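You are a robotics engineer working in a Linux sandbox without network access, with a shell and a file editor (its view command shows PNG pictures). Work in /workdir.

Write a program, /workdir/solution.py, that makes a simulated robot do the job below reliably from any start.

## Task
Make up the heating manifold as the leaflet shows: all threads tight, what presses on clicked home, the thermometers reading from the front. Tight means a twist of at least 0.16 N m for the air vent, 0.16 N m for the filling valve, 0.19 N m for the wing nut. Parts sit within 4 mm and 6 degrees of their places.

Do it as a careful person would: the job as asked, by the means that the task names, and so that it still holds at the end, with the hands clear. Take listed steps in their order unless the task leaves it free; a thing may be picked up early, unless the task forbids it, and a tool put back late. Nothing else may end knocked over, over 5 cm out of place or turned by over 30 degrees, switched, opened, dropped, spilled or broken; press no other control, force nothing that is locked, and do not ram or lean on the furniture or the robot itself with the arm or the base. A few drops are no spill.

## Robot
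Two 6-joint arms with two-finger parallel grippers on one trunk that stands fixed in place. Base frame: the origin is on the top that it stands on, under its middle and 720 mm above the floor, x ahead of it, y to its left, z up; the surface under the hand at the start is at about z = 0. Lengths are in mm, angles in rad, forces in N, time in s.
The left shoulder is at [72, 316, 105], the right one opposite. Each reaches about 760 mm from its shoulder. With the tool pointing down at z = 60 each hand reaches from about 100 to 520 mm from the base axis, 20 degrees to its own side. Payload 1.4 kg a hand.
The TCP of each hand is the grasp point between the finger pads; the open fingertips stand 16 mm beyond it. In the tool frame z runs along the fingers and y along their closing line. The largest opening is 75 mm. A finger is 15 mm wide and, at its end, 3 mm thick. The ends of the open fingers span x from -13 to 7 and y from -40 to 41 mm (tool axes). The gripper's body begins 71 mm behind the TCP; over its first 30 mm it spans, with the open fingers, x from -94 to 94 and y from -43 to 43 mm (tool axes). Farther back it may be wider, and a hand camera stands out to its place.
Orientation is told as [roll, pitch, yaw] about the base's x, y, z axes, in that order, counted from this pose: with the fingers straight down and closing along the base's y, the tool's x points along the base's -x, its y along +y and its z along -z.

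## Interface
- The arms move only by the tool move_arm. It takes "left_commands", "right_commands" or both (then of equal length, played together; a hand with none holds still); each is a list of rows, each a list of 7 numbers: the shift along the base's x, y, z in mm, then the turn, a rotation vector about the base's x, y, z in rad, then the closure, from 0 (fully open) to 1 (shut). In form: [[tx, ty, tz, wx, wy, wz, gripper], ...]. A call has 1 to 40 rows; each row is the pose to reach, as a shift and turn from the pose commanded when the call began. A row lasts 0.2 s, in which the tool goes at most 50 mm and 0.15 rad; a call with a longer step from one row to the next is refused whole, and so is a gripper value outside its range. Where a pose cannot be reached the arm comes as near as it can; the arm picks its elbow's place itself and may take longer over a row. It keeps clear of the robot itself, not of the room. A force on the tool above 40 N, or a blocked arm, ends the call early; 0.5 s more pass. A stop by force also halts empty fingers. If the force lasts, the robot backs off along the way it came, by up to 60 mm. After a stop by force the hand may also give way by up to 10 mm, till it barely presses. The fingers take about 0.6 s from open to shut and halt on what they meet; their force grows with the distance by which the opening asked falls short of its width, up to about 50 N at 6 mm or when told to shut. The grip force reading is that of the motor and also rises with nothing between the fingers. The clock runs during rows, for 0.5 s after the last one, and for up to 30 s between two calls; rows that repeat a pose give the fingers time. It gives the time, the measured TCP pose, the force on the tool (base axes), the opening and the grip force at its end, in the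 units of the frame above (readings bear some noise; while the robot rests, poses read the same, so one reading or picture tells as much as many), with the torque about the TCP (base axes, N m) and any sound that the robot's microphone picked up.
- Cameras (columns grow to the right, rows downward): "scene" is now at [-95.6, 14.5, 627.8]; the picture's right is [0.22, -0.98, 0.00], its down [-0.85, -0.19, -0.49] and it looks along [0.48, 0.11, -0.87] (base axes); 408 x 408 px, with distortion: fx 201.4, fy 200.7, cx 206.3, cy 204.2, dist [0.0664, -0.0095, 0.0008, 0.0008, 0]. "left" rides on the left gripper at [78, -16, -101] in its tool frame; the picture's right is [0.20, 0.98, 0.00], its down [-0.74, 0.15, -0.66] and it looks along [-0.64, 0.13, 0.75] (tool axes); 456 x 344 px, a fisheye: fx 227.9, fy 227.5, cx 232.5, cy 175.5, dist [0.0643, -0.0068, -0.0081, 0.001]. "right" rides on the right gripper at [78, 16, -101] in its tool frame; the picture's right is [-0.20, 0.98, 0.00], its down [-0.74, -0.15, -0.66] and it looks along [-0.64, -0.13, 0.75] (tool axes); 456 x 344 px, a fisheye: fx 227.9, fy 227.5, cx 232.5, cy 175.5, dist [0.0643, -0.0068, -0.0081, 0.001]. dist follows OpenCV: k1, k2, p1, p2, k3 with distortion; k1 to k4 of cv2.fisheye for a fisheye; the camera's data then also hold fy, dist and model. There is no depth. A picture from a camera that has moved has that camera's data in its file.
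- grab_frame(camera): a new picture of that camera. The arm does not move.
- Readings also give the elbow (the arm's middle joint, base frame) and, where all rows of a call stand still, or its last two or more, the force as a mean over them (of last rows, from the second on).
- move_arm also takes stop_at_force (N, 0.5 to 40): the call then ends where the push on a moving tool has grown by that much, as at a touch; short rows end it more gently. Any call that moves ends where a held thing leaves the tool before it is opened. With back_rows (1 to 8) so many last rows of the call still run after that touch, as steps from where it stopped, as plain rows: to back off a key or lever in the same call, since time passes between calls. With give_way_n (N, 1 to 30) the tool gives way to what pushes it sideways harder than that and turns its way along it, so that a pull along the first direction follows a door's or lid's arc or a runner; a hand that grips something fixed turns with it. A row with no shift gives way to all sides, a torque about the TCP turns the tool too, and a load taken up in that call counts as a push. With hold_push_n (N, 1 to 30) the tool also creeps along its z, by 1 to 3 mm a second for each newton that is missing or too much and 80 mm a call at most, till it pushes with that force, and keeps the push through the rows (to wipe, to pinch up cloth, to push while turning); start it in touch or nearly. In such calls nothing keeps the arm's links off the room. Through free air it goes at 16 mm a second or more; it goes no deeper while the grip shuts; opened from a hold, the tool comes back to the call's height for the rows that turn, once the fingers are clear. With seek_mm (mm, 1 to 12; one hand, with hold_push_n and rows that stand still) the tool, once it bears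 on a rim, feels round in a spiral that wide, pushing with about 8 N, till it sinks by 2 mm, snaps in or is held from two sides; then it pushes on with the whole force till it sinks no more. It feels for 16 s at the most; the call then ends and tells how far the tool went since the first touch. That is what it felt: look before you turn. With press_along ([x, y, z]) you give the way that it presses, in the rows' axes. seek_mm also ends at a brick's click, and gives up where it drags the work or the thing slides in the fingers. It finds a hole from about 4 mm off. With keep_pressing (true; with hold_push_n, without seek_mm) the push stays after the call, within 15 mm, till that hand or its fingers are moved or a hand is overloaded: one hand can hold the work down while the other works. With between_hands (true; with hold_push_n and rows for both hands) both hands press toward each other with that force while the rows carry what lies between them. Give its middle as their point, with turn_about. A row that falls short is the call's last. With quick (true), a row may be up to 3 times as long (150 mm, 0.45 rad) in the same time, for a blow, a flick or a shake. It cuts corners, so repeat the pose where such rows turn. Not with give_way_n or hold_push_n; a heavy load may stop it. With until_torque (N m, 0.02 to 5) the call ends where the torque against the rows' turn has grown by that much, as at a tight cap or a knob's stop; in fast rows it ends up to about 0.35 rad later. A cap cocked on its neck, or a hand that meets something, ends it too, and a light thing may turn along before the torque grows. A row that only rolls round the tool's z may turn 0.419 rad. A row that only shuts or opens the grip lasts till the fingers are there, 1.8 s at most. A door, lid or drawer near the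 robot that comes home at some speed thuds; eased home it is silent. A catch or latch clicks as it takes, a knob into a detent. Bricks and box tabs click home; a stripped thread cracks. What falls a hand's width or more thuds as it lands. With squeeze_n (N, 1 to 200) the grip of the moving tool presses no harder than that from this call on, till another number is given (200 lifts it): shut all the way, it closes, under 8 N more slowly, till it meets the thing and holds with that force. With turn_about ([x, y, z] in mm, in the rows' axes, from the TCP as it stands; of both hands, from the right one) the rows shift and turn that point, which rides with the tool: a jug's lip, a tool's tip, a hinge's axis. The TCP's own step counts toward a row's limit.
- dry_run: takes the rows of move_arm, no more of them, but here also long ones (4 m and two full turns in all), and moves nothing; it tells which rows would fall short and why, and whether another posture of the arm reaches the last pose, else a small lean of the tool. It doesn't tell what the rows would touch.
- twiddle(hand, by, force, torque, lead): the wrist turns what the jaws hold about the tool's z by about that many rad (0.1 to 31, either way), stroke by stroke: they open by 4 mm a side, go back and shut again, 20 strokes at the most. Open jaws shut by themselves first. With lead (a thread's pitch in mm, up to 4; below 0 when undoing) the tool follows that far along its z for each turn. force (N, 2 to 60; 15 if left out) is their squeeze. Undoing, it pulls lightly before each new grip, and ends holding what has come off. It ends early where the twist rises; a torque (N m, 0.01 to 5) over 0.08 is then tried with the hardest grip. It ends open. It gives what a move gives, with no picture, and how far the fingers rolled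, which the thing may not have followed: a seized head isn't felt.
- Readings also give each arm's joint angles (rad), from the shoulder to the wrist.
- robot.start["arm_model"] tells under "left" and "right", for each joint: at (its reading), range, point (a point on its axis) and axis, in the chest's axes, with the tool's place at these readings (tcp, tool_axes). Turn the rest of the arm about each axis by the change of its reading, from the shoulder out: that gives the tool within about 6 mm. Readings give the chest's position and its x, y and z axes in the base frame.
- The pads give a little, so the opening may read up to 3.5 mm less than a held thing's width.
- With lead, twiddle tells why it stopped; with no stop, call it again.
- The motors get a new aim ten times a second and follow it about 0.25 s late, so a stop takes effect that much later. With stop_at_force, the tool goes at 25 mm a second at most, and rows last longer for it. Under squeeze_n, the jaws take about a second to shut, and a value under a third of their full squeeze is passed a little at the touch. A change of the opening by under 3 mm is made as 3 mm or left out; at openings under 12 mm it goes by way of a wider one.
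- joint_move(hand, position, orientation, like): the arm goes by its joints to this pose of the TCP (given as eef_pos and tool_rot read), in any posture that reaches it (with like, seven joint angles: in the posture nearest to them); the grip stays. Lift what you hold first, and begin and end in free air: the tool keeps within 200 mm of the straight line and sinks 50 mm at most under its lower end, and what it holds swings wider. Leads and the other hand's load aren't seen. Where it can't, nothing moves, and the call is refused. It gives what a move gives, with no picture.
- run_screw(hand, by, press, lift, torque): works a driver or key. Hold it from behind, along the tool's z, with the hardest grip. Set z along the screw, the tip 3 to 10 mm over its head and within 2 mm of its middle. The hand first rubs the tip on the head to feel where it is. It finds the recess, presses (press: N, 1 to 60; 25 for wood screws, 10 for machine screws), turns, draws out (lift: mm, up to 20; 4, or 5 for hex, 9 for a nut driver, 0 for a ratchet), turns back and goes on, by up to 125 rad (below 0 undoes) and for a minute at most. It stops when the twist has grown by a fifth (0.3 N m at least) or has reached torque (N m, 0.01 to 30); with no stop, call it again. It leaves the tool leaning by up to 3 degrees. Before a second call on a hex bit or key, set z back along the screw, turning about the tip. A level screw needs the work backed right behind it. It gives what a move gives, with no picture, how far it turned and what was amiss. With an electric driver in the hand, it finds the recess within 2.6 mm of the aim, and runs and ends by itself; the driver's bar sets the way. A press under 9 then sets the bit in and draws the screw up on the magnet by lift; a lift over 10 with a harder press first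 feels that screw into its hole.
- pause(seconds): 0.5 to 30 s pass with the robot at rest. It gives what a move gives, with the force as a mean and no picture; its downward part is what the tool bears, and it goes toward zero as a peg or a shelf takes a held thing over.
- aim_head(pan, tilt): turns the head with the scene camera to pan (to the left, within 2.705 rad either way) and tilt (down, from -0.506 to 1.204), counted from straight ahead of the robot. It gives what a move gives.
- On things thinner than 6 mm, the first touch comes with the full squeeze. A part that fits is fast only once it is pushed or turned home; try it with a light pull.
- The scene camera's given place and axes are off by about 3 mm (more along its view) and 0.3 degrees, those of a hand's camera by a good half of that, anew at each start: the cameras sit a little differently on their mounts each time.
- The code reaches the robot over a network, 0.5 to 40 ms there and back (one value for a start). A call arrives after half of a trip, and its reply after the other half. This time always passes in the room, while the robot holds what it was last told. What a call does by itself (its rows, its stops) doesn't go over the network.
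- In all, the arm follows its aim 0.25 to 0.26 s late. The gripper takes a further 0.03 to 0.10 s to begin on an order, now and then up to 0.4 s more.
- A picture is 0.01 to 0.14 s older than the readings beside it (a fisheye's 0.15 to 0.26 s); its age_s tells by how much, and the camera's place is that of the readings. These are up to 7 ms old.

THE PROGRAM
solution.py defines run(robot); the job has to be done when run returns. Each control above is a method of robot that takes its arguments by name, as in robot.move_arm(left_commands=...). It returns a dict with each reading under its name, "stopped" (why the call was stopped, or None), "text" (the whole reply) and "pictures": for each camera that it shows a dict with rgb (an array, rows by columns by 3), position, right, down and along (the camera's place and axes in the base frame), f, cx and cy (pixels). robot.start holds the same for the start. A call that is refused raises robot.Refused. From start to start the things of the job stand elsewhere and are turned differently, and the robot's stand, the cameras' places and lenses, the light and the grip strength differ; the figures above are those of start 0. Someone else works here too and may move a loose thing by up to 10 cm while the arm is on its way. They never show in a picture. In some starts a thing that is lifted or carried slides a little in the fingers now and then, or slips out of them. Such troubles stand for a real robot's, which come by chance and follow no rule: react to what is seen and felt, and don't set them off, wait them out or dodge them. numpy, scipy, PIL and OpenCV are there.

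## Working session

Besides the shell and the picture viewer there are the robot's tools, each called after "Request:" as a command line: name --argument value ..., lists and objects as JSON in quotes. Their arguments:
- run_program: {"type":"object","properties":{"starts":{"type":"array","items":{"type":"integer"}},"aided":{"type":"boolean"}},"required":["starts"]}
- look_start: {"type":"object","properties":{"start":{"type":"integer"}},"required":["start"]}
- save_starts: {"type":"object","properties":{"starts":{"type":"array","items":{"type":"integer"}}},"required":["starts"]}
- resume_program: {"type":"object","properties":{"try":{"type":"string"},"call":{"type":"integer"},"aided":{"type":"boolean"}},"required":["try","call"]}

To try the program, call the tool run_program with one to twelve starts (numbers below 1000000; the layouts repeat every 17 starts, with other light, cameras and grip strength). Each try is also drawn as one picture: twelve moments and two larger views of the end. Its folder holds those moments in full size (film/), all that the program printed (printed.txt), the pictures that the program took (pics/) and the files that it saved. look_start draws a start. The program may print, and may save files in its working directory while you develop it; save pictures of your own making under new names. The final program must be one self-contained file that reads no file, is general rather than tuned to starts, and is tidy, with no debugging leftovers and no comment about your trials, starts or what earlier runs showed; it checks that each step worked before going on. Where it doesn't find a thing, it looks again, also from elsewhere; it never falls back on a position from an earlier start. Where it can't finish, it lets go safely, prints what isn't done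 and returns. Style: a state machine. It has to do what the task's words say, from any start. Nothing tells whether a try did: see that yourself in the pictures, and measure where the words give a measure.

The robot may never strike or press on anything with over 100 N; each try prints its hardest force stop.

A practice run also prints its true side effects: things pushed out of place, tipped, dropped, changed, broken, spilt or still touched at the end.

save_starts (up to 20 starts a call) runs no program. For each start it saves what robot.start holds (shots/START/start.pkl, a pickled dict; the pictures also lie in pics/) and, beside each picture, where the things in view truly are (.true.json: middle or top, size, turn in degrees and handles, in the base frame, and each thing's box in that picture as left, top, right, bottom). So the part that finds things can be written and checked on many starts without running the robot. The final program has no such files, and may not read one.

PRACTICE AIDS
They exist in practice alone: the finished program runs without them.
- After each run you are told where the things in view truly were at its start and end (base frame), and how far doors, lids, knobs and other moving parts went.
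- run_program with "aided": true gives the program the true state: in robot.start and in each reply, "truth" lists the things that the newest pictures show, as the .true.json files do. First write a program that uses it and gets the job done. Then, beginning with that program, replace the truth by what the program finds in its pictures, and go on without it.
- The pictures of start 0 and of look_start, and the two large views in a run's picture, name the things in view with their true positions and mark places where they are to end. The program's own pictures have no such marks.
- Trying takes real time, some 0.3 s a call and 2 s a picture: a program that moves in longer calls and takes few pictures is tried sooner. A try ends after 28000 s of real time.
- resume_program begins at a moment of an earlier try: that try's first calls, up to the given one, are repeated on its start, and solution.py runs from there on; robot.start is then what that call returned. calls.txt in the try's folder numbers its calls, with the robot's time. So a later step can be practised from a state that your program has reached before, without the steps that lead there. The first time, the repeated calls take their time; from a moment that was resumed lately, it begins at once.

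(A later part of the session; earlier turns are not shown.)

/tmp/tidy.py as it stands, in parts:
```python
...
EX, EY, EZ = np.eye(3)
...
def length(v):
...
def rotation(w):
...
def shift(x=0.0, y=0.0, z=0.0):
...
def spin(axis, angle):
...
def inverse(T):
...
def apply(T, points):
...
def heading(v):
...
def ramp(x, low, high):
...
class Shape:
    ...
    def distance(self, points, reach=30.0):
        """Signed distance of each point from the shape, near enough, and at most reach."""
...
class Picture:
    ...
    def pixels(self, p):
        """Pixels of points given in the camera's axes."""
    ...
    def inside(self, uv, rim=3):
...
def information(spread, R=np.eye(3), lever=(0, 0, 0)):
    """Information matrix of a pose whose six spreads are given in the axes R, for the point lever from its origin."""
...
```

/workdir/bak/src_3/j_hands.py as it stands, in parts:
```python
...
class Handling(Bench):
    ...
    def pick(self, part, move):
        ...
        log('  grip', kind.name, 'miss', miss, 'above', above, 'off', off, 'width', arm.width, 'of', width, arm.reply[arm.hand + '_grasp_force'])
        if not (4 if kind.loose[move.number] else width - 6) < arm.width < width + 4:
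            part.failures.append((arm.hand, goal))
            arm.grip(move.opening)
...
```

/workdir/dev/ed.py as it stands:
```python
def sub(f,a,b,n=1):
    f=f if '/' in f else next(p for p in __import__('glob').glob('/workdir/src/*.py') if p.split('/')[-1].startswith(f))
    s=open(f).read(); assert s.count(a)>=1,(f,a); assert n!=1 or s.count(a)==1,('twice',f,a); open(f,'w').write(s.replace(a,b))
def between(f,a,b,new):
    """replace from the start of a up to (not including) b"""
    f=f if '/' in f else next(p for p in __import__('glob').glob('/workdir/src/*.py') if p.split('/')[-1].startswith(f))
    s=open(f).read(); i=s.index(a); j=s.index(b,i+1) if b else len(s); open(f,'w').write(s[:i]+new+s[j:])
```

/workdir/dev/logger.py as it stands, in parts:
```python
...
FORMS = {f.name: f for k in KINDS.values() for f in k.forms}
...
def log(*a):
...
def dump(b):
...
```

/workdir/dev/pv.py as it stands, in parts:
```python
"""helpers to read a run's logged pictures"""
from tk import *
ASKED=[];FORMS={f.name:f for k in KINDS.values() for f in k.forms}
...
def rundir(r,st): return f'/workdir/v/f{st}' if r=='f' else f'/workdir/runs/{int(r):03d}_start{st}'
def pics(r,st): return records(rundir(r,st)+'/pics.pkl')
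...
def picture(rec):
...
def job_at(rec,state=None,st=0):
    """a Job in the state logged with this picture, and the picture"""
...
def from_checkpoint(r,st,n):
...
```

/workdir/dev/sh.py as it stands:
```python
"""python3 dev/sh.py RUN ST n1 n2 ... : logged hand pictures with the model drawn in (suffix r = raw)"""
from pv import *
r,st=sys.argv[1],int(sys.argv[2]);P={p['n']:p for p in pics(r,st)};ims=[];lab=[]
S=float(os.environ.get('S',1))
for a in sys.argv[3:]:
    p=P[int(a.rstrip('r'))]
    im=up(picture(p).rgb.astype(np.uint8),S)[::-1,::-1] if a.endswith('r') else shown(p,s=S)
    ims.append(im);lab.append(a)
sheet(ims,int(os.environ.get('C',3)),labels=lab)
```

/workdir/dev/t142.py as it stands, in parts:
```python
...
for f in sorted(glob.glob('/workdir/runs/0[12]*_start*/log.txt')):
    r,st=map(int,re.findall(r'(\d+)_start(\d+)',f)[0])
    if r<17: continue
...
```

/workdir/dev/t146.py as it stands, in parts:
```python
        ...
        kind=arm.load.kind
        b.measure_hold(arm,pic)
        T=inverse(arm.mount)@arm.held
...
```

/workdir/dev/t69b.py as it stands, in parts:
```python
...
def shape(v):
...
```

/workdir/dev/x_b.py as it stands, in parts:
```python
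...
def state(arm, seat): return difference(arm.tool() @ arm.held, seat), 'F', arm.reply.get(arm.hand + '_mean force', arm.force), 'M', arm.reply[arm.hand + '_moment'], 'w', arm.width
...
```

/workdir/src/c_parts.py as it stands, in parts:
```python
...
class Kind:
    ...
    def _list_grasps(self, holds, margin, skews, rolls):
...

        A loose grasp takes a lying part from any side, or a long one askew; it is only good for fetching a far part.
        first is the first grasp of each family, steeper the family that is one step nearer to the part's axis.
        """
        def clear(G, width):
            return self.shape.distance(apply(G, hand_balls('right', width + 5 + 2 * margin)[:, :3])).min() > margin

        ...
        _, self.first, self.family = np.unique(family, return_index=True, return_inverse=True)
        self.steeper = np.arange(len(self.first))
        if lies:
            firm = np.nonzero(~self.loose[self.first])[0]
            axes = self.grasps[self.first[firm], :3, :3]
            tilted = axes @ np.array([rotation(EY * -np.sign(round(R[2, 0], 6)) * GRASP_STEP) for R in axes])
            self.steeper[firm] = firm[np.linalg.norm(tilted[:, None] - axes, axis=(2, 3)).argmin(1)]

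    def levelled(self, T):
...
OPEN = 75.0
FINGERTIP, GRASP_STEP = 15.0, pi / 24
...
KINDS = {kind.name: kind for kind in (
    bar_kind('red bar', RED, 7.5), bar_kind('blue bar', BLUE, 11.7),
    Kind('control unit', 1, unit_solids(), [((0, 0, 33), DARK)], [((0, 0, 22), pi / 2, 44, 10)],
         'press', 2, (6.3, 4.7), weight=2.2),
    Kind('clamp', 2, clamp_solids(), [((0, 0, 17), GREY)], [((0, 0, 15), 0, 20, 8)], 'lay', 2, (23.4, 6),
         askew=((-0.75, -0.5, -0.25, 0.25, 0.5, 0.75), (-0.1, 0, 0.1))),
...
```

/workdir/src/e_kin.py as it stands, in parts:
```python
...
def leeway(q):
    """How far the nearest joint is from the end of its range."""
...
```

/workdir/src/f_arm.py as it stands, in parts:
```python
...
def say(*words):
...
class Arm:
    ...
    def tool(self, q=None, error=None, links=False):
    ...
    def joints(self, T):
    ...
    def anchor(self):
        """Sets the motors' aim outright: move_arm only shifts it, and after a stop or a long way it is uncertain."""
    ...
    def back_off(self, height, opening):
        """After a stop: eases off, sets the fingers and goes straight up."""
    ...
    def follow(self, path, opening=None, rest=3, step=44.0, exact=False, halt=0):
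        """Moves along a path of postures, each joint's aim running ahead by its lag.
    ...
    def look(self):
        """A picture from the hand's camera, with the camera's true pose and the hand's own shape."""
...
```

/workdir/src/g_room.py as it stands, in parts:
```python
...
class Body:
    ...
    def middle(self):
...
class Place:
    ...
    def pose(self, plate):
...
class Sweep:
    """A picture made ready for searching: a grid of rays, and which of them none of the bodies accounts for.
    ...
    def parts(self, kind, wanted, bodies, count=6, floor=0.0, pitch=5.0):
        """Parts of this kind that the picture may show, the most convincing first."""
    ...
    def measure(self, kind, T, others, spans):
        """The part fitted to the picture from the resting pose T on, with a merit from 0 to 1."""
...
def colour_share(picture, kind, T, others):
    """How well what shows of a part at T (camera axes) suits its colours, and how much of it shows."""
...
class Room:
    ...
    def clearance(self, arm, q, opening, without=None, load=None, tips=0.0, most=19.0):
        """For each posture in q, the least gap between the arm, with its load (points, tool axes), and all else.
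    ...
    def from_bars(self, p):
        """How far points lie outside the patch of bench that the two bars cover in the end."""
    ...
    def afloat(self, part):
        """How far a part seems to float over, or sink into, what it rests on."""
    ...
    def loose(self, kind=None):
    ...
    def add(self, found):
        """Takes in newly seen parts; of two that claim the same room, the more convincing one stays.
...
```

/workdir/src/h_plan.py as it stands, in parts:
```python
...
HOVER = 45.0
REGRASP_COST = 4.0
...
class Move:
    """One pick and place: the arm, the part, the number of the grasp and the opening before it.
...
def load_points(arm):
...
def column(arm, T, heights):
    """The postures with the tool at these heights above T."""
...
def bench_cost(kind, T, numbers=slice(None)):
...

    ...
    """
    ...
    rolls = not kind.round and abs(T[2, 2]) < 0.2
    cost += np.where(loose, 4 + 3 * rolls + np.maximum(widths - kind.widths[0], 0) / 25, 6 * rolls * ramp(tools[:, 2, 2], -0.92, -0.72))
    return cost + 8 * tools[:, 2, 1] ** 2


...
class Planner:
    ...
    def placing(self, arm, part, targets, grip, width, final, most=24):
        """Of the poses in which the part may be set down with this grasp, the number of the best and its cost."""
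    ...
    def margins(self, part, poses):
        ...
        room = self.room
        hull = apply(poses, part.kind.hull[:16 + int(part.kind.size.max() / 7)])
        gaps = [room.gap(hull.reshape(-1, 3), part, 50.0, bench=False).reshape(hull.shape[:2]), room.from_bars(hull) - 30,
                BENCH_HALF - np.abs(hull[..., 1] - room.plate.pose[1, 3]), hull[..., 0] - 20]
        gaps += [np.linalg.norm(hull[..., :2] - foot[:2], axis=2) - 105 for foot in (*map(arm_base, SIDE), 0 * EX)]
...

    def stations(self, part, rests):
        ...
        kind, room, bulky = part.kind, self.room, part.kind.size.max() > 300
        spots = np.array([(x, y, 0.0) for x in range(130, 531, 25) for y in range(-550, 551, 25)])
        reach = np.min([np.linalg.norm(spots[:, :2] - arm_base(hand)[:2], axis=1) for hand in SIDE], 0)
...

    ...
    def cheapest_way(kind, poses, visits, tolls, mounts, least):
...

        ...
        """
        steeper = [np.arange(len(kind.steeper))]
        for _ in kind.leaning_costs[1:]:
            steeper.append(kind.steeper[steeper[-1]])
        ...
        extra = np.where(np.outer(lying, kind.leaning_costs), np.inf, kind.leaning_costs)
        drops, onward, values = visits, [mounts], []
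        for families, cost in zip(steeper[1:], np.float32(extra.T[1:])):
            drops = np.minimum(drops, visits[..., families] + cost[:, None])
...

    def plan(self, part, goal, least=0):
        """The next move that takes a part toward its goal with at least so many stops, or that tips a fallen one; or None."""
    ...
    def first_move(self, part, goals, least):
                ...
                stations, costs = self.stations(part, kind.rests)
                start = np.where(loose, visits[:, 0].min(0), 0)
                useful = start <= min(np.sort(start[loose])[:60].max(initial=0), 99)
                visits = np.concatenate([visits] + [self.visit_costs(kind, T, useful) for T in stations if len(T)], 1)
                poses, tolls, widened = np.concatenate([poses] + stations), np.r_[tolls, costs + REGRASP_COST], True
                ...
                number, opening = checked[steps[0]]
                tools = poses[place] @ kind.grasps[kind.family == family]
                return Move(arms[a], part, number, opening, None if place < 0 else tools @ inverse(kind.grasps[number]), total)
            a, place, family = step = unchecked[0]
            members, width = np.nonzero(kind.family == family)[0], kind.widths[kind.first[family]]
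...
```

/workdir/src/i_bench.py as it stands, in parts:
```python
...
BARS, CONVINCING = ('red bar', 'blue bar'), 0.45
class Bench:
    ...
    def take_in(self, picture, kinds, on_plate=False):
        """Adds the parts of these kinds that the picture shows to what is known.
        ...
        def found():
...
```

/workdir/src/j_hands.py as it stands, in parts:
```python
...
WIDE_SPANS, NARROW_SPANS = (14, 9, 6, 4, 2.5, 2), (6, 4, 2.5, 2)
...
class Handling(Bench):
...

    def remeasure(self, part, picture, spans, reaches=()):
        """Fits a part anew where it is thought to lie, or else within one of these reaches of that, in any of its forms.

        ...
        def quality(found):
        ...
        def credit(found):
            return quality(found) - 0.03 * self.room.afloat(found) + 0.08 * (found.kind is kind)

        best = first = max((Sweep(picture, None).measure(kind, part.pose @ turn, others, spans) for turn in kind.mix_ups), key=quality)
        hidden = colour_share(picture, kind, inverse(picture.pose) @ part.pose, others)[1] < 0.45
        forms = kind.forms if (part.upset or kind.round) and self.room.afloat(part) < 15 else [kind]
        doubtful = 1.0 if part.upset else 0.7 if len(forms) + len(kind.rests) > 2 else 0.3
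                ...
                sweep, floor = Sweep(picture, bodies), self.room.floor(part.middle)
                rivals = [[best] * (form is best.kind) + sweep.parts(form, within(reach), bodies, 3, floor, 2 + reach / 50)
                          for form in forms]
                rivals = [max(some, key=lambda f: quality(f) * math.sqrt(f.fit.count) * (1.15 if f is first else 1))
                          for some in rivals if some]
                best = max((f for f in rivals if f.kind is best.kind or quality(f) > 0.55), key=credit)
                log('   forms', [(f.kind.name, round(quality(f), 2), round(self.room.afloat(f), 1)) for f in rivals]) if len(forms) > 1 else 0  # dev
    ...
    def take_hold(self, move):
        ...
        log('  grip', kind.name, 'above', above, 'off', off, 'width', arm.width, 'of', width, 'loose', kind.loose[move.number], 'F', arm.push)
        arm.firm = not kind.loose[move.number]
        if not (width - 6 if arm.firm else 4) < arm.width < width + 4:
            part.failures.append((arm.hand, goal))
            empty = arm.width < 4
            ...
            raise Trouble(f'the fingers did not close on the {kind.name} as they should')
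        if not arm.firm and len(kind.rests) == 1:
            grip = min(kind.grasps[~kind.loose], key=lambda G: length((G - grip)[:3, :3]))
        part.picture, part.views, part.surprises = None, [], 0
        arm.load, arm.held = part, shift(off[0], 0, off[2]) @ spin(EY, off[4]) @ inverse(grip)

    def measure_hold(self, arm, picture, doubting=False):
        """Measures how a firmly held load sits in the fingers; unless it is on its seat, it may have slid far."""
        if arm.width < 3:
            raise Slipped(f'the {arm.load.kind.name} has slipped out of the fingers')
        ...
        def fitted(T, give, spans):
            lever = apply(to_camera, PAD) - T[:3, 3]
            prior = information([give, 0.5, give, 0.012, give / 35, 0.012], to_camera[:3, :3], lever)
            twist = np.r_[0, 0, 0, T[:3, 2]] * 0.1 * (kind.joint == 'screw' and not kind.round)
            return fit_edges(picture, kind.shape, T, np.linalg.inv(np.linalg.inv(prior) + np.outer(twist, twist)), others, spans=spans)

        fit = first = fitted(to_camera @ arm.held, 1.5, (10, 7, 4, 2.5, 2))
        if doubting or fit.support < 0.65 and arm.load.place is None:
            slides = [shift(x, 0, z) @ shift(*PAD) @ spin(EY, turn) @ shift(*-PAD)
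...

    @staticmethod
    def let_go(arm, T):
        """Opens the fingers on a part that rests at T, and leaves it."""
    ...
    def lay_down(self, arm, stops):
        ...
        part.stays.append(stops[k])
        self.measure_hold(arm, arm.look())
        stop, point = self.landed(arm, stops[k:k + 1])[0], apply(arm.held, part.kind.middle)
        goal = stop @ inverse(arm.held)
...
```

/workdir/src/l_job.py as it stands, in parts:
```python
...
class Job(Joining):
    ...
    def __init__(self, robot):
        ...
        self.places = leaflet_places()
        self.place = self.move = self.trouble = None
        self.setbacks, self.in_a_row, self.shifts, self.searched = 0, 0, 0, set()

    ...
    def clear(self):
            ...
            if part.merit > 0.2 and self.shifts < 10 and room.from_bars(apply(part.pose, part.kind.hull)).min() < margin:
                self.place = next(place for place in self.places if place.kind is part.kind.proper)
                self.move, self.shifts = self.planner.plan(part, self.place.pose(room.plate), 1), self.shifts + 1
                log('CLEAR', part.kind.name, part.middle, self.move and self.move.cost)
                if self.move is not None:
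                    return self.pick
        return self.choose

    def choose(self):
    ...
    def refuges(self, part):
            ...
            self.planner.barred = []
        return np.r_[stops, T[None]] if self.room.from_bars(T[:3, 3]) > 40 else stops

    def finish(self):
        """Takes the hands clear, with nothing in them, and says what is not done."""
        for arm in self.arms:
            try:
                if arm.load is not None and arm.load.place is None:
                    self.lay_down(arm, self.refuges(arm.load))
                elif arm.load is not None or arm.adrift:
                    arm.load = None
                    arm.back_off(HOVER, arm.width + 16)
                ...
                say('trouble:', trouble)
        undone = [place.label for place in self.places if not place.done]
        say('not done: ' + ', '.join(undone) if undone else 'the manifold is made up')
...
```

```bash
cd /workdir; cat > /tmp/e1.py <<'EOF'
from ed import *
# grasps that settle
sub('c_','''        A loose grasp takes a lying part from any side, or a long one askew; it is only good for fetching a far part.
        first is the first grasp of each family, steeper the family that is one step nearer to the part's axis.
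''','''        A loose grasp takes a lying part from any side, or a long one askew; it is only good for fetching a far part.
        A long part then turns to the fingers, so that it is held as in the grasp that gripped tells.
        first is the first grasp of each family, steeper the family that is one step nearer to the part's axis.
''')
sub('c_','''        self.steeper = np.arange(len(self.first))
        if lies:
            firm = np.nonzero(~self.loose[self.first])[0]
            axes = self.grasps[self.first[firm], :3, :3]
            tilted = axes @ np.array([rotation(EY * -np.sign(round(R[2, 0], 6)) * GRASP_STEP) for R in axes])
            self.steeper[firm] = firm[np.linalg.norm(tilted[:, None] - axes, axis=(2, 3)).argmin(1)]
''','''        self.steeper, self.gripped = np.arange(len(self.first)), np.arange(len(rows))
        firm = np.nonzero(~self.loose[self.first])[0]
        axes = self.grasps[self.first[firm], :3, :3]

        def nearest(turns):
            return firm[np.linalg.norm(turns[:, None] - axes, axis=(2, 3)).argmin(1)]

        if lies:
            self.steeper[firm] = nearest(axes @ [rotation(EY * -np.sign(round(R[2, 0], 6)) * GRASP_STEP) for R in axes])
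        else:
            self.gripped[self.loose] = self.first[nearest(self.grasps[self.loose, :3, :3])]
''')
sub('h_','''    cost += np.where(loose, 4 + 3 * rolls + np.maximum(widths - kind.widths[0], 0) / 25, 6 * rolls * ramp(tools[:, 2, 2], -0.92, -0.72))
''','''    awkward = (4 + 3 * rolls if len(kind.rests) > 1 else 8) + np.maximum(widths - kind.widths[0], 0) / 25
    cost += np.where(loose, awkward, 6 * rolls * ramp(tools[:, 2, 2], -0.92, -0.72))
''')
sub('h_','''        steeper = [np.arange(len(kind.steeper))]
''','''        steeper = [kind.family[kind.gripped[kind.first]]]
''')
sub('h_','''        drops, onward, values = visits, [mounts], []
''','''        drops, values = visits[..., steeper[0]], []
        onward = [mounts[:, steeper[0]] + np.float32(3 * REGRASP_COST * kind.loose[kind.first])]
''')
sub('h_','''                tools = poses[place] @ kind.grasps[kind.family == family]
                return Move(arms[a], part, number, opening, None if place < 0 else tools @ inverse(kind.grasps[number]), total)
''','''                stops = poses[place] @ kind.grasps[kind.family == family] @ inverse(kind.grasps[kind.gripped[number]])
                return Move(arms[a], part, number, opening, None if place < 0 else stops, total)
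''')
sub('h_','''                start = np.where(loose, visits[:, 0].min(0), 0)
                useful = start <= min(np.sort(start[loose])[:60].max(initial=0), 99)
''','''                self.rule_out(part, visits[:, 0])
                start = np.where(loose, visits[:, 0].min(0), 0)
                useful = start <= min(np.sort(start[loose])[:60].max(initial=0), 99)
''')
sub('h_','''    @staticmethod
    def cheapest_way(''','''    def rule_out(self, part, visits):
        """Makes the costs of those loose grasps infinite for which the part's neighbours leave no room."""
        kind = part.kind
        widths = (kind.widths * kind.loose)[kind.first]
        for (arm, costs), width in itertools.product(zip(self.room.arms, visits), np.unique(widths)[1:]):
            some = np.nonzero((widths == width) & (costs < np.inf))[0]
            q = arm.joints(part.pose @ kind.grasps[kind.first[some]])
            costs[some[self.room.clearance(arm, q, min(width + 14, OPEN), part, tips=6.0, most=2) < 1]] = np.inf

    @staticmethod
    def cheapest_way(''')
sub('h_','''        hull = apply(poses, part.kind.hull[:16 + int(part.kind.size.max() / 7)])
''','''        hull = apply(poses, part.kind.hull[:16 + int(part.kind.size.max() / 7)])
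        hull[..., 2] = np.minimum(hull[..., 2], 14)
''')
# handling
sub('j_','''        arm.firm = not kind.loose[move.number]
        if not (width - 6 if arm.firm else 4) < arm.width < width + 4:
''','''        if not (4 if kind.loose[move.number] else width - 6) < arm.width < width + 4:
''')
sub('j_','''        if not arm.firm and len(kind.rests) == 1:
            grip = min(kind.grasps[~kind.loose], key=lambda G: length((G - grip)[:3, :3]))
        part.picture, part.views, part.surprises = None, [], 0
        arm.load, arm.held = part, shift(off[0], 0, off[2]) @ spin(EY, off[4]) @ inverse(grip)
''','''        gripped = kind.gripped[move.number]
        grip = grip if gripped == move.number else kind.grasps[gripped]
        arm.firm = not kind.loose[gripped] and arm.width > kind.widths[gripped] - 6
        arm.load, arm.held = part, shift(off[0], 0, off[2]) @ spin(EY, off[4]) @ inverse(grip)
        part.pose, part.picture, part.views, part.surprises = arm.tool() @ arm.held, None, [], 0
''')
sub('j_','''            return quality(found) - 0.03 * self.room.afloat(found) + 0.08 * (found.kind is kind)

        best = first = max((Sweep(picture, None).measure(kind, part.pose @ turn, others, spans) for turn in kind.mix_ups), key=quality)
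        hidden = colour_share(picture, kind, inverse(picture.pose) @ part.pose, others)[1] < 0.45
''','''            return (quality(found) + 0.2 * math.log1p(found.fit.count) - 0.03 * self.room.afloat(found)
                    + 0.08 * (found.kind is kind))

        def fitted(form, T):
            return Sweep(picture, None).measure(form, T, others, spans)

        hidden = colour_share(picture, kind, inverse(picture.pose) @ part.pose, others)[1] < 0.45
        best = first = max((fitted(kind, part.pose @ turn) for turn in kind.mix_ups[:1 if hidden else None]), key=quality)
''')
sub('j_','''                rivals = [[best] * (form is best.kind) + sweep.parts(form, within(reach), bodies, 3, floor, 2 + reach / 50)
                          for form in forms]
                rivals = [max(some, key=lambda f: quality(f) * math.sqrt(f.fit.count) * (1.15 if f is first else 1))
                          for some in rivals if some]
''','''                here = shift(*part.middle[:2], floor) @ spin(EZ, heading(part.pose[:3, 0]))
                rivals = [max([best if form is best.kind else fitted(form, here)]
                              + sweep.parts(form, within(reach), bodies, 3, floor, 2 + reach / 50),
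                              key=lambda f: quality(f) * math.sqrt(f.fit.count) * (1.15 if f is first else 1)) for form in forms]
''')
# job
sub('l_','''                self.place = next(place for place in self.places if place.kind is part.kind.proper)
                self.move, self.shifts = self.planner.plan(part, self.place.pose(room.plate), 1), self.shifts + 1
                log('CLEAR', part.kind.name, part.middle, self.move and self.move.cost)
                if self.move is not None:
                    return self.pick
        return self.choose
''','''                self.move, self.shifts = self.shifting(part), self.shifts + 1
                if self.move is not None:
                    return self.pick
        return self.choose

    def shifting(self, part):
        """A move that sets a loose part down elsewhere on the bench, or None."""
        place = next((place for place in self.places if place.kind is part.kind.proper and not place.part), None)
        move = place and self.planner.plan(part, place.pose(self.room.plate), 1)
        log('CLEAR', part.kind.name, part.middle, move and move.cost)
        return move

    def making_room(self, parts):
        """A move that takes a loose neighbour away from one of these parts, or None."""
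        near = [other for part, other in itertools.product(parts, self.room.loose())
                if other is not part and min(part.merit, other.merit) > CONVINCING
                and other.shape.distance(apply(inverse(other.pose), part.middle)[None])[0] < part.kind.widths[0] / 2 + 25]
        return next(filter(None, map(self.shifting, near)), None)
''')
sub('l_','''        if self.move is not None:
            m = self.move  # dev
''','''        if self.move is None and place.kind in self.searched:
            self.move = self.making_room(parts)
        if self.move is not None:
            m = self.move  # dev
''')
sub('l_','''        self.place = self.move = self.trouble = None
''','''        self.place, self.move, self.trouble = self.places[0], None, None
''')
sub('l_','''        return np.r_[stops, T[None]] if self.room.from_bars(T[:3, 3]) > 40 else stops
''','''        return np.r_[stops, [T, part.pose]] if self.room.from_bars(T[:3, 3]) > 40 else stops
''')
between('l_','''    def finish(self):''','''        undone = [''','''    def finish(self):
        """Takes the hands clear, with nothing in them, and says what is not done."""
        for arm, step in itertools.product(self.arms, (self.put_away, self.let_down, self.park)):
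            try:
                step(arm)
            except (Trouble, self.robot.Refused) as trouble:
                say('trouble:', trouble)
''')
sub('l_','''    def finish(self):''','''    def put_away(self, arm):
        if arm.load is not None and arm.load.place is None:
            self.planner.barred = []
            self.lay_down(arm, self.refuges(arm.load))

    def finish(self):''')
sub('j_','''    @staticmethod
    def landed(''','''    def let_down(self, arm):
        """Empties the hand where it is: a load that is in the air is first lowered onto whatever is below it."""
        if arm.load is not None and arm.load.place is None:
            arm.anchor()
            path = column(arm, arm.tool(), np.arange(0, -300, -6))
            free = (self.room.clearance(arm, path, arm.width, load=load_points(arm), tips=3.0) > 0) & (leeway(path) > 0)
            arm.follow(path[:np.cumprod(free).sum()], step=14.0)
        if arm.load is not None or arm.adrift:
            arm.load = None
            arm.back_off(HOVER, arm.width + 16)

    @staticmethod
    def landed(''')
EOF
PYTHONPATH=dev python3 /tmp/e1.py; grep -n "place and\|self.place and\|b.place" src/l_job.py dev/logger.py | head; cat dev/tk.py | head -20; cd dev; python3 t101.py 22 73 213 'control unit' | tail -5
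```

```text
src/l_job.py:51:        move = place and self.planner.plan(part, place.pose(self.room.plate), 1)
src/l_job.py:80:            if move is not None and (self.move is None or move.cost < self.move.cost) and not (part.place and move.stops is not None):
src/l_job.py:177:            if arm.load is None and place and place.part and arm is self.move.arm and not place.done:
dev/logger.py:36:    return dict(plate=r.plate and r.plate.pose, leaflet=r.leaflet and r.leaflet.pose, parts=[(p.kind.name, p.pose, p.merit, p.place and p.place.label, any(p is a.load for a in b.arms)) for p in r.parts],
dev/logger.py:37:                arms=[(a.error, a.mount, a.sense, a.q) for a in b.arms], place=b.place and b.place.label)
dev/logger.py:66:    for p in b.places:
dev/logger.py:70:    n = sum(p.done for p in b.places)
dev/logger.py:80:            if b.place: b.place.tries += 7
dev/logger.py:81:    log('END', [p.label for p in b.places if not p.done and p.tries < 1000], 'setbacks', b.setbacks, 'cpu', time.process_time(), 'rss', __import__('resource').getrusage(0).ru_maxrss // 1024)
import sys,glob,pickle,time,json,os
sys.path.insert(0,'/workdir/dev')
from vw import sheet,up
import numpy as np
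np.set_printoptions(precision=3,suppress=True,linewidth=220)
def log(*a): pass
for _f in sorted(glob.glob('/workdir/src/*.py')): exec(compile(open(_f).read(),_f,'exec'))
def overlay(pic,items,s=3,crop=None,flip=True,others=(),ground=WOOD,allv=False):
    im=up(pic.rgb.astype(np.uint8),s).copy();UV=[]
    for sh,T in items:
        oth=[x for x in items if x[0] is not sh or x[1] is not T]+list(others)
        if allv:
            point,along,fa,fb,solid=sh.edges();sg=point-inverse(T)[:3,3];idx=np.nonzero((fa*sg).sum(1)*(fb*sg).sum(1)<0)[0]
            p=apply(T,point[idx]);d,_=first_hit([(sh,T)]+oth,unit(p));idx=idx[d>np.linalg.norm(p,axis=1)-1.5]
        else: idx=outline(pic,sh,T,oth,ground)[0]
        uv=pic.pixels(apply(T,sh.edges()[0][idx]));UV.append(uv)
        for u,v in (uv+0.5)*s-0.5: cv2.circle(im,(int(round(u)),int(round(v))),1 if s>2 else 0,(0,255,0),-1)
    if crop is not None:
        if np.isscalar(crop):
            c=pic.pixels(apply(items[0][1],items[0][0].corners.mean(0)));crop=(c[0]-crop,c[1]-crop,c[0]+crop,c[1]+crop)
[('red bar', array([184., 451.,  26.]), np.float64(0.51)), ('blue bar', array([181., -22.,  26.]), np.float64(0.59)), ('control unit', array([595., 456.,  16.]), np.float64(0.87)), ('clamp', array([ 446., -118.,    9.]), np.float64(0.97)), ('clamp', array([ 603., -210.,    9.]), np.float64(0.95)), ('actuator', array([ 305., -125.,   21.]), np.float64(0.98)), ('actuator', array([ 365., -315.,   20.]), np.float64(0.92)), ('actuator', array([ 471., -365.,   20.]), np.float64(0.91)), ('actuator', array([ 469., -263.,   20.]), np.float64(0.9)), ('red thermometer', array([304., 498.,  14.]), np.float64(0.95)), ('blue thermometer', array([416., 428.,  14.]), np.float64(0.85)), ('air vent', array([619., 588.,  17.]), np.float64(0.71)), ('filling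 valve', array([480., 532.,  15.]), np.float64(0.88)), ('flow meter', array([226., 174.,  27.]), np.float64(1.0)), ('flow meter', array([357., 441.,  28.]), np.float64(0.97)), ('flow meter', array([275., 339.,  28.]), np.float64(1.0)), ('flow meter', array([398., 538.,  13.]), np.float64(0.95)), ('wing nut', array([241.,  86.,  11.]), np.float64(0.99)), ('wing nut', array([ 290., -247.,    9.]), np.float64(0.66))]
control unit [595. 456.  16.] yaw 0.23 lean 0.00 cost 21.84 iters 12 0s 21.839926
    left 0 [595. 456.   0.] yaw 0.23 lean 0.00 fam 144 w 52 L tilt 0.30 c 9.41 
    left -1 [511. 151.   4.] yaw -0.00 lean 0.00 fam 17 w 44  tilt 0.00 c 0.43 
```

```bash
cd /workdir; cat > /tmp/e2.py <<'EOF'
from ed import *
sub('h_','for y in range(-550, 551, 25)])','for y in range(-675, 676, 25)])')
sub('l_','if arm.load is None and place and place.part and arm is self.move.arm and not place.done:','if arm.load is None and place.part and self.move and arm is self.move.arm and not place.done:')
sub('j_','''    def measure_hold(self, arm, picture, doubting=False):
        """Measures how a firmly held load sits in the fingers; unless it is on its seat, it may have slid far."""
''','''    def measure_hold(self, arm, picture, doubting=False, askew=False):
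        """Measures how a firmly held load sits in the fingers; unless it is on its seat, it may have slid far.

        One that was taken askew may not have turned all the way to the fingers.
        """
''')
sub('j_','''            prior = information([give, 0.5, give, 0.012, give / 35, 0.012], to_camera[:3, :3], lever)
''','''            spread = [5, 4, 5, 0.2, 0.15, 0.04] if askew else [give, 0.5, give, 0.012, give / 35, 0.012]
            prior = information(spread, to_camera[:3, :3], lever)
''')
sub('j_','''        fit = first = fitted(to_camera @ arm.held, 1.5, (10, 7, 4, 2.5, 2))
''','''        fit = first = fitted(to_camera @ arm.held, 1.5, WIDE_SPANS if askew else (10, 7, 4, 2.5, 2))
''')
sub('l_','''        self.measure_hold(arm, arm.look())
        return self.offer''','''        self.measure_hold(arm, arm.look(), askew=part.kind.loose[self.move.number])
        return self.offer''')
EOF
PYTHONPATH=dev python3 /tmp/e2.py; cd dev; python3 t101.py 22 73 213 'control unit' | tail -5 | cut -c1-200; sed -i 's/b.measure_hold(arm,pic)/b.measure_hold(arm,pic,askew=True)/; s/\[:2\]$/[:1]/' t146.py; python3 t146.py; grep -n "BENCH_HALF" ../src/*.py | head; python3 - <<'EOF'
import json,glob
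for st in range(17):
    t=json.load(open(sorted(glob.glob(f'/workdir/shots/{st}/pics/*scene*.true.json'))[0]))
    L=t if isinstance(t,list) else t.get('things',t)
    if st==0: print([ (x.get('name'),x.get('size')) for x in L][:30])
EOF
```

```text
control unit [595. 456.  16.] yaw 0.23 lean 0.00 cost 14.61 iters 5 0s 14.614477
    left 0 [595. 456.   0.] yaw 0.23 lean 0.00 fam 144 w 52 L tilt 0.30 c 9.41 
    left 14 [355. 625.   0.] yaw 1.57 lean 0.00 fam 17 w 44  tilt 0.00 c 0.01 toll 4.76
    left 14 [355. 625.   0.] yaw 1.57 lean 0.00 fam 17 w 44  tilt 0.00 c 0.01 toll 4.76
    left -1 [511. 151.   4.] yaw -0.00 lean 0.00 fam 17 w 44  tilt 0.00 c 0.43 
19 35 370 blue bar w 35.7 moved [ 0.16  7.01  5.55 -0.27 -0.    0.01] free 0.79 [-0.01  0.    0.01 -0.   -0.    0.  ]
20 52 338 blue bar w 36.0 moved [-1.51 -1.12  3.95  0.04 -0.06 -0.  ] free 0.76 [ 0.01  0.01  0.01 -0.   -0.    0.  ]
22 69 346 blue bar w 35.8 moved [-0.96 -0.54  4.19  0.03 -0.06 -0.  ] free 0.69 [-0.   -0.    0.01  0.   -0.   -0.  ]
22 77 468 red bar w 36.2 moved [-10.46  -0.9    6.1    0.05  -0.44  -0.  ] free 0.82 [ 0.14 -0.1  -0.2   0.    0.    0.  ]
22 77 499 red bar w 36.0 moved [-7.17  0.93  2.32 -0.04 -0.26 -0.  ] free 0.81 [-0.21 -0.2   0.44  0.01 -0.01 -0.  ]
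20 56 324 control unit w 45.2 moved [ 1.15 -3.28  3.7   0.15  0.    0.01] free 0.83 [-0.01 -0.01  0.02  0.   -0.    0.  ]
22 72 225 control unit w 45.9 moved [ 0.42 -2.78 -0.98  0.15  0.    0.  ] free 0.97 [ 0. -0.  0.  0. -0.  0.]
22 73 223 control unit w 43.5 moved [-1.17 -0.44  1.13  0.03 -0.02  0.  ] free 0.77 [-0. -0.  0.  0. -0. -0.]
22 82 586 clamp w 19.2 moved [ 2.75  0.84 -0.63  0.02  0.02  0.  ] free 0.75 [ 1.16  0.64 -1.72 -0.02  0.    0.02]
20 63 406 clamp w 19.2 moved [ 0.67 -0.36 -0.09  0.02  0.01 -0.01] free 0.83 [-0.14 -0.08  0.21  0.   -0.   -0.  ]
20 65 387 clamp w 19.2 moved [ 0.83  0.82 -0.68  0.01  0.02  0.01] free 0.8 [ 0.04  0.04 -0.08 -0.    0.    0.  ]
20 56 473 clamp w 19.1 moved [-0.63 -0.34  8.98  0.02 -0.02  0.  ] free 0.59 [-0.53  0.22  0.48 -0.02 -0.01  0.  ]
../src/h_plan.py:7:BENCH_HALF = 530.0
../src/h_plan.py:177:                BENCH_HALF - np.abs(hull[..., 1] - room.plate.pose[1, 3]), hull[..., 0] - 20]
[('red-ended bar', [382.0, 59.0, 52.0]), ('blue-ended bar', [382.0, 59.0, 52.0]), ('clamp', [20.0, 156.0, 17.0]), ('clamp', [20.0, 156.0, 17.0]), ('control unit', [110.0, 44.0, 34.0]), ('wing nut', [19.0, 44.0, 23.0]), ('wing nut', [19.0, 44.0, 23.0]), ('flow meter', [28.0, 28.0, 56.0]), ('flow meter', [28.0, 28.0, 56.0]), ('flow meter', [28.0, 28.0, 56.0]), ('flow meter', [28.0, 28.0, 56.0]), ('actuator', [40.0, 40.0, 50.0]), ('actuator', [40.0, 40.0, 50.0]), ('actuator', [40.0, 40.0, 50.0]), ('actuator', [40.0, 40.0, 50.0]), ('red thermometer', [40.0, 40.0, 26.0])]
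```

```bash
cd /workdir/dev; python3 - <<'EOF'
from pv import *
import json,glob
ims=[]
for st in range(17):
    s=pickle.load(open(sorted(glob.glob(f'/workdir/runs/0[12]?_start*/state.pkl'),key=lambda f:(int(f.split('start')[1].split('/')[0])%17!=st,-int(f.split('/')[3][:3])))[0],'rb'))
    py=s['plate'][1,3];ys=np.concatenate([apply(T,FORMS[n].shape.corners)[:,1] for n,T,m,pl,h in s['parts'] if m>0.45])
    print(st,round(py),round(ys.max()-py),round(ys.min()-py),end=' | ')
for r,st in ((22,73),(22,77)):
    P=pics(r,st)
    for side in (1,-1):
        py=P[60]['state']['plate'][1,3] if len(P)>60 else P[-1]['state']['plate'][1,3]
        pts=np.array([(x,py+side*530,0.) for x in range(100,600,25)])
        def seen(rec):
            p=picture(rec);c=apply(inverse(p.pose),pts);return (p.inside(p.pixels(c),20)&(c[:,2]>50)).sum()
        rec=max(P[:34],key=seen);p=picture(rec);im=p.rgb.copy()
        for u,v in p.pixels(apply(inverse(p.pose),pts)): cv2.circle(im,(int(u),int(v)),2,(255,0,255),-1)
        ims.append(im)
cv2.imwrite('/workdir/v/a.png',np.vstack([np.hstack(ims[:2]),np.hstack(ims[2:])])[...,::-1])
EOF
```

```text
0 48 576 -498 | 1 -46 527 -529 | 2 -47 514 -498 | 3 1 499 -542 | 4 -152 501 -532 | 5 152 481 -538 | 6 -53 517 -497 | 7 -50 513 -526 | 8 55 472 -565 | 9 -98 558 -571 | 10 -147 543 -509 | 11 -147 475 -544 | 12 -150 526 -555 | 13 -49 462 -439 | 14 -53 525 -561 | 15 -148 481 -554 | 16 -50 556 -539 | 
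```

View /workdir/v/a.png

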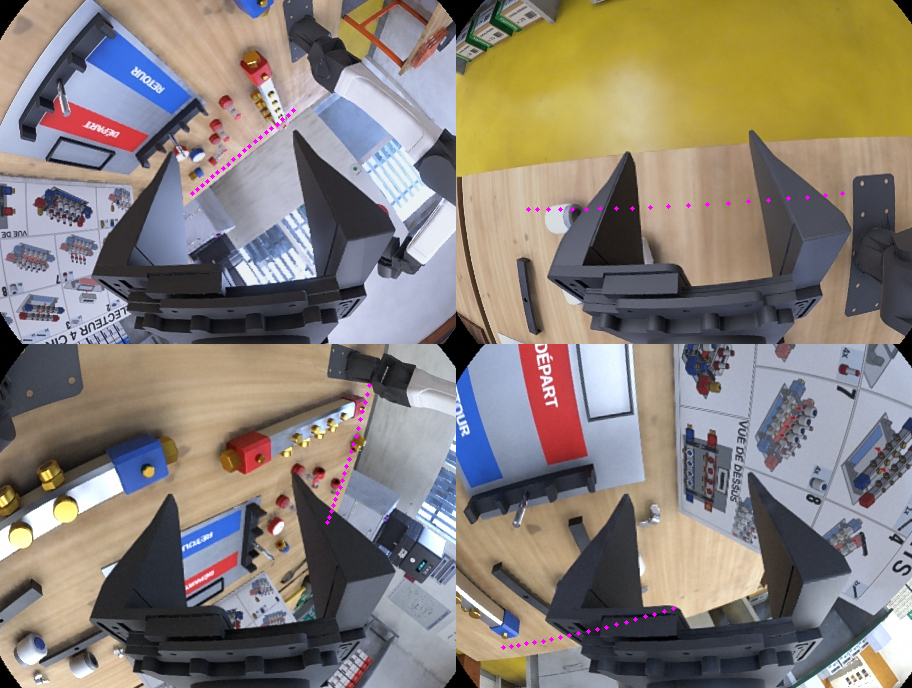

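```bash
cd /workdir/dev; cat > t147.py <<'EOF'
from pv import *
P={p['n']:p for p in pics(22,77)}
b,arm,pic=job_at(P[275],st=77)
part=b.room.loose(KINDS['control unit'])[0];part.upset=True
b.locate(part,pic);print(part.kind.name,part.middle)
b.place=b.places[0];b.searched.add(b.place.kind)
t0=time.time();m=b.planner.plan(part,b.place.pose(b.room.plate));print('plan',m and (m.cost,m.arm.hand,m.stops is None),time.time()-t0)
m=b.making_room([part]);print('room',m and (m.part.kind.name,m.cost,m.arm.hand,m.stops[0][:3,3]),time.time()-t0)
P={p['n']:p for p in pics(22,68)}
b,arm,pic=job_at(P[1375],st=68);K=KINDS['flow meter']
b.trail=np.array([294,-28,0.]);b.take_in(pic,[K])
part=max(b.room.loose(K),key=lambda p:p.merit)
place=next(p for p in b.places if p.label=='flow meter 4')
t0=time.time();m=b.planner.plan(part,place.pose(b.room.plate));print('plan',m and (m.cost,m.arm.hand,K.widths[m.number],m.opening,m.stops[0][:3,3]),time.time()-t0)
P=pics(22,73);b,arm,pic=job_at(P[-1],st=73);part=arm.load
part.pose=shift(z=-45)@arm.tool()@arm.held
stops=b.landed(arm,b.refuges(part));k,c=b.planner.placing(arm,part,stops,inverse(arm.held),arm.width,False,60);print(len(stops),k,c,stops[k][:3,3])
k,c=b.planner.placing(arm,part,stops[-2:],inverse(arm.held),arm.width,False,60);print(k,c)
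EOF
python3 t147.py
cat > t148.py <<'EOF'
import sys
src=sys.argv[1]
t=open('tk.py').read().replace('/workdir/src/',f'/workdir/{src}/');exec(t);exec(open('pv.py').read().replace('from tk import *',''))
import re
for r,st in ((22,68),(22,69),(22,70),(20,54),(22,72),(22,73),(22,74),(22,75),(22,76),(22,77),(20,61),(22,79),(20,63),(20,64),(22,82),(20,66),(22,84)):
    cks=sorted(int(f[-8:-4]) for f in glob.glob(rundir(r,st)+'/ck_*.bin'));out=[]
    for n in cks[:5]:
        b=from_checkpoint(r,st,n);place=next((p for p in b.places if not p.done),None)
        best=None;t0=time.time()
        for part in b.room.loose(place.kind):
            if part.merit<0.3: continue
            m=b.planner.plan(part,place.pose(b.room.plate))
            if m and (best is None or m.cost<best.cost): best=m
        out.append('%s %s'%(place.label.split()[-1][:4],'NONE' if best is None else '%.1f%s%s'%(best.cost,'L'*int(place.kind.loose[best.number]),'*'*(best.stops is None)))+' %.0fs'%(time.time()-t0))
    print(st%17,' | '.join(out),flush=True)
EOF
(python3 t148.py bak/src_r022 > /tmp/old.txt 2>&1 &  python3 t148.py src > /tmp/new.txt 2>&1; wait); paste -d'\n' /tmp/old.txt /tmp/new.txt
```

```text
control unit [259.466  76.867  18.366]
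plan (np.float32(20.493135), 'right', False) 0.3163118362426758
room ('red bar', np.float32(12.20218), 'right', array([ 230., -550.,    0.])) 0.7715775966644287
plan (np.float32(25.68776), 'left', np.int64(58), np.float64(75.0), array([203.971,  11.16 ,  16.017])) 1.2819411754608154
55 12 0.25873015541111055 [305. 625.   0.]
1 1.259967060146963
0 unit 1.3* 0s | bar 7.7 0s | bar 0.5* 0s | clam 0.0* 0s | clam 4.9* 0s
0 unit 1.3* 0s | bar 7.7 1s | bar 0.5* 0s | clam 0.0* 0s | clam 4.9* 0s
1 unit 6.8 0s | bar 0.6* 0s | bar 16.1L 1s | clam 0.0* 0s | clam 0.4* 0s
1 unit 6.8 0s | bar 0.6* 0s | bar 15.4L 1s | clam 0.0* 0s | clam 0.4* 0s
2 unit 5.6* 0s | bar 0.6* 0s | bar 10.8 0s | clam 0.0* 0s | clam 0.4* 0s
2 unit 5.6* 0s | bar 0.6* 0s | bar 10.9 1s | clam 0.0* 0s | clam 0.4* 0s
3 unit 2.7* 0s | bar 0.6* 0s | bar 0.6* 0s | clam 0.0* 0s | clam 2.4* 0s
3 unit 2.7* 0s | bar 0.6* 0s | bar 0.6* 0s | clam 0.0* 0s | clam 2.4* 0s
4 unit 13.9L 0s | bar 1.6* 0s | bar 0.6* 0s | clam 0.0* 0s | clam 0.4* 0s
4 unit 13.6L 0s | bar 1.6* 0s | bar 0.6* 0s | clam 0.0* 0s | clam 0.4* 0s
5 unit 27.3L 0s
5 unit 14.6L 0s
6 unit 6.1* 0s | bar 7.7 0s | bar 0.6* 0s | clam 0.0* 0s | clam 0.4* 0s
6 unit 6.1* 0s | bar 7.7 1s | bar 0.6* 0s | clam 0.0* 0s | clam 0.4* 0s
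7 unit 6.7* 0s | bar 6.8 0s | bar 0.6* 0s | clam 0.0* 0s | clam 0.5* 0s
7 unit 6.7* 0s | bar 7.0 0s | bar 0.6* 0s | clam 0.0* 0s | clam 0.5* 0s
8 unit 2.6* 0s | bar 0.6* 0s | bar 0.6* 0s | clam 0.0* 0s | clam 5.8 0s
8 unit 2.6* 0s | bar 0.6* 0s | bar 0.6* 0s | clam 0.0* 0s | clam 5.8 0s
9 unit 9.8 0s | unit 2.3* 0s | unit 2.3* 0s | unit 2.3* 0s | unit 2.3* 0s
9 unit 9.8 0s | unit 2.3* 0s | unit 2.3* 0s | unit 2.3* 0s | unit 2.3* 0s
10 unit 5.3 0s | bar 6.3 0s | bar 0.9* 0s | clam 0.0* 0s | clam 0.0* 0s
10 unit 5.3 0s | bar 6.3 1s | bar 0.9* 0s | clam 0.0* 0s | clam 0.0* 0s
11 unit 14.6 0s | bar 1.6* 0s | bar 0.9* 0s | clam 0.0* 0s | clam 0.0* 0s
11 unit 15.6 0s | bar 1.6* 0s | bar 0.9* 0s | clam 0.0* 0s | clam 0.0* 0s
12 unit 6.1 0s | bar 1.3* 0s | bar 0.9* 0s | clam 0.0* 0s | clam 18.6L 0s
12 unit 6.1 0s | bar 1.3* 0s | bar 0.9* 0s | clam 0.0* 0s | clam 17.2L 0s
13 unit 1.4* 0s | bar 0.5* 0s | bar 0.6* 0s | clam 0.0* 0s | clam 0.4* 0s
13 unit 1.4* 0s | bar 0.5* 0s | bar 0.6* 0s | clam 0.0* 0s | clam 0.4* 0s
14 unit 7.5 0s | bar 0.6* 0s | bar 0.7* 0s | clam 0.0* 0s | clam 17.8L 0s
14 unit 7.5 0s | bar 0.6* 0s | bar 0.7* 0s | clam 0.0* 0s | clam 16.9L 0s
15 unit 7.4 0s | bar 0.6* 0s | bar 1.0* 0s | clam 0.0* 0s | clam 0.0* 0s
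15 unit 7.4 0s | bar 0.6* 0s | bar 1.0* 0s | clam 0.0* 0s | clam 0.0* 0s
16 unit 6.0* 0s | bar 0.6* 0s | bar 0.6* 0s | clam 0.0* 0s | clam 1.1* 0s
16 unit 6.0* 0s | bar 0.6* 0s | bar 0.6* 0s | clam 0.0* 0s | clam 1.1* 0s
```

```bash
cd /workdir/dev; cat > t149.py <<'EOF'
import sys
src=sys.argv[1]
t=open('tk.py').read().replace('/workdir/src/',f'/workdir/{src}/');exec(t);exec(open('pv.py').read().replace('from tk import *',''))
import re
out={}
for f in sorted(glob.glob('/workdir/runs/02[12]_start*/log.txt')):
    r,st=map(int,re.findall(r'(\d+)_start(\d+)',f)[0]);L=open(f).read().split('\n');P=None;seen=set()
    for i,l in enumerate(L):
        if '   forms' in l:
            n=int(l.split()[1]);nxt=next(x for x in L[i:] if 'remeasure' in x);name=re.search(r'remeasure (.*) q ',nxt)[1]
            if n in seen or len(seen)>14: continue
            seen.add(n);P=P or {p['n']:p for p in pics(r,st)}
            if n not in P: continue
            b,arm,pic=job_at(P[n],st=st);c=[p for p in b.room.loose() if p.kind.name==name]
            if not c: continue
            part=min(c,key=lambda p:length((p.middle-arm.tool(P[n]['q'])[:3,3])[:2]))
            part.upset=float(re.search(r'first ([\d.e-]+)',nxt)[1])>0.7 or part.kind is not part.kind.proper or not part.kind.round
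            ok=b.remeasure(part,pic,WIDE_SPANS,(35,140))
            out[r,st,n]=(name,ok,part.kind.name,int(part.rest is not part.kind.rests[0]),part.middle.round())
pickle.dump(out,open(sys.argv[2],'wb'))
EOF
(python3 t149.py bak/src_r022 /tmp/o.pkl & python3 t149.py src /tmp/n.pkl; wait); python3 - <<'EOF'
import pickle,numpy as np
o,n=(pickle.load(open(f'/tmp/{k}.pkl','rb')) for k in 'on');print(len(o))
for k in o:
    if o[k][1:4]!=n[k][1:4] or np.linalg.norm(o[k][4]-n[k][4])>5: print(k,o[k],'->',n[k][1:])
EOF
```

```text
171
(21, 56, 248) ('clamp', True, 'clamp on its back', 0, array([ 440., -110.,    9.])) -> (True, 'clamp on its back', 0, array([ 456., -119.,    9.]))
(21, 56, 460) ('clamp on its back', True, 'clamp on its back', 0, array([ 603., -208.,   11.])) -> (True, 'clamp', 0, array([ 602., -209.,    7.]))
(22, 77, 275) ('control unit on its back', True, 'control unit on its back', 0, array([259.,  77.,  17.])) -> (True, 'control unit', 0, array([259.,  77.,  18.]))
```

```bash
cd /workdir/dev; awk '$2>=240 && $2<=275 || $2>=440 && $2<=475' ../runs/021_start56/log.txt | grep -v STATE | cut -c1-190 | head -40; C=3 S=1 python3 sh.py 21 56 248r 460r
```

```text
 362 242    LOST clamp on its back [455 -125 0] [('clamp', array([ 434., -242.,    9.]), np.float64(0.51)), ('clamp', array([ 586., -215.,    9.]), np.float64(0.16)), ('clamp', array([ 449.,
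 362 242 PLAN left clamp [449 -120 8.53] merit 0.414 left cost 1.1037356 final True tilt 0.524
 376 248    forms [('clamp', np.float64(0.68), np.float64(5.8)), ('clamp on its back', np.float64(0.73), np.float64(0.9))]
 376 248    remeasure clamp q 0.732 first 0.684 hidden False n 79.3 moved [-8.7 9.1 0.9|0.000 -0.000 0.016]
 376 248 TROUBLE what was taken for the clamp is the clamp on its back
 376 248 PLAN left clamp [441 -111 9.4] merit 0.732 left cost 7.737158 final False tilt 0.786
 380 252    forms [('clamp on its back', np.float64(0.68), np.float64(0.3))]
 380 252    remeasure clamp on its back q 0.678 first 0.678 hidden False n 37.3 moved [11.0 -7.9 -1.1|0.004 0.013 0.000]
 383 254    remeasure clamp on its back q 0.768 first 0.768 hidden False n 35 moved [6.4 -3.1 -0.8|-0.001 -0.009 -0.008]
 394 260   grip clamp on its back above 3.51 off [1.5 0.8 2.9|-0.023 0.074 0.013] width 19.1 of 20 loose False F -0.36
 396 262    hold clamp on its back sup 0.751 first 0.751 n 13.5 moved [0.3 0.1 0.1|0.000 -0.001 -0.001] w 19.1
 396 262 TROUBLE there is no room to set the clamp on its back down
 402 266    hold clamp on its back sup 0 first 0 n 0 moved [0 -0 -0 0 0 0] w 19.1
 408 269   set down clamp on its back miss [1.5 -2.3 0.0|-0.002 -0.001 0.002] above -0.198 F 0.4 lean 0
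 411 272    LOST clamp on its back [355 -175 0] [('clamp', array([ 434., -242.,    9.]), np.float64(0.51)), ('clamp', array([ 586., -215.,    9.]), np.float64(0.16))]
 411 272 NO PLAN left clamp [array([ 434.214, -242.07 ,    8.525])]
 603 440 TROUBLE the fingers did not close on the clamp on its back as they should
 603 440 NO PLAN left clamp [array([ 600.994, -215.471,    5.617])]
 609 456 PLAN left clamp [603 -212 8.53] merit 0.603 right cost 23.701038 final False tilt 0.15
 618 460    forms [('clamp', np.float64(0.67), np.float64(1.3)), ('clamp on its back', np.float64(0.58), np.float64(1.9))]
 618 460    remeasure clamp on its back q 0.672 first 0.583 hidden False n 83.7 moved [-1.8 -0.1 -1.3|0.002 -0.000 0.001]
 618 460 TROUBLE what was taken for the clamp on its back is the clamp
 623 464 END ['left clamp', 'blue thermometer', 'red thermometer', 'control unit', 'red bar', 'filling valve', 'actuator 1'] setbacks 8 cpu 252 rss 185
```

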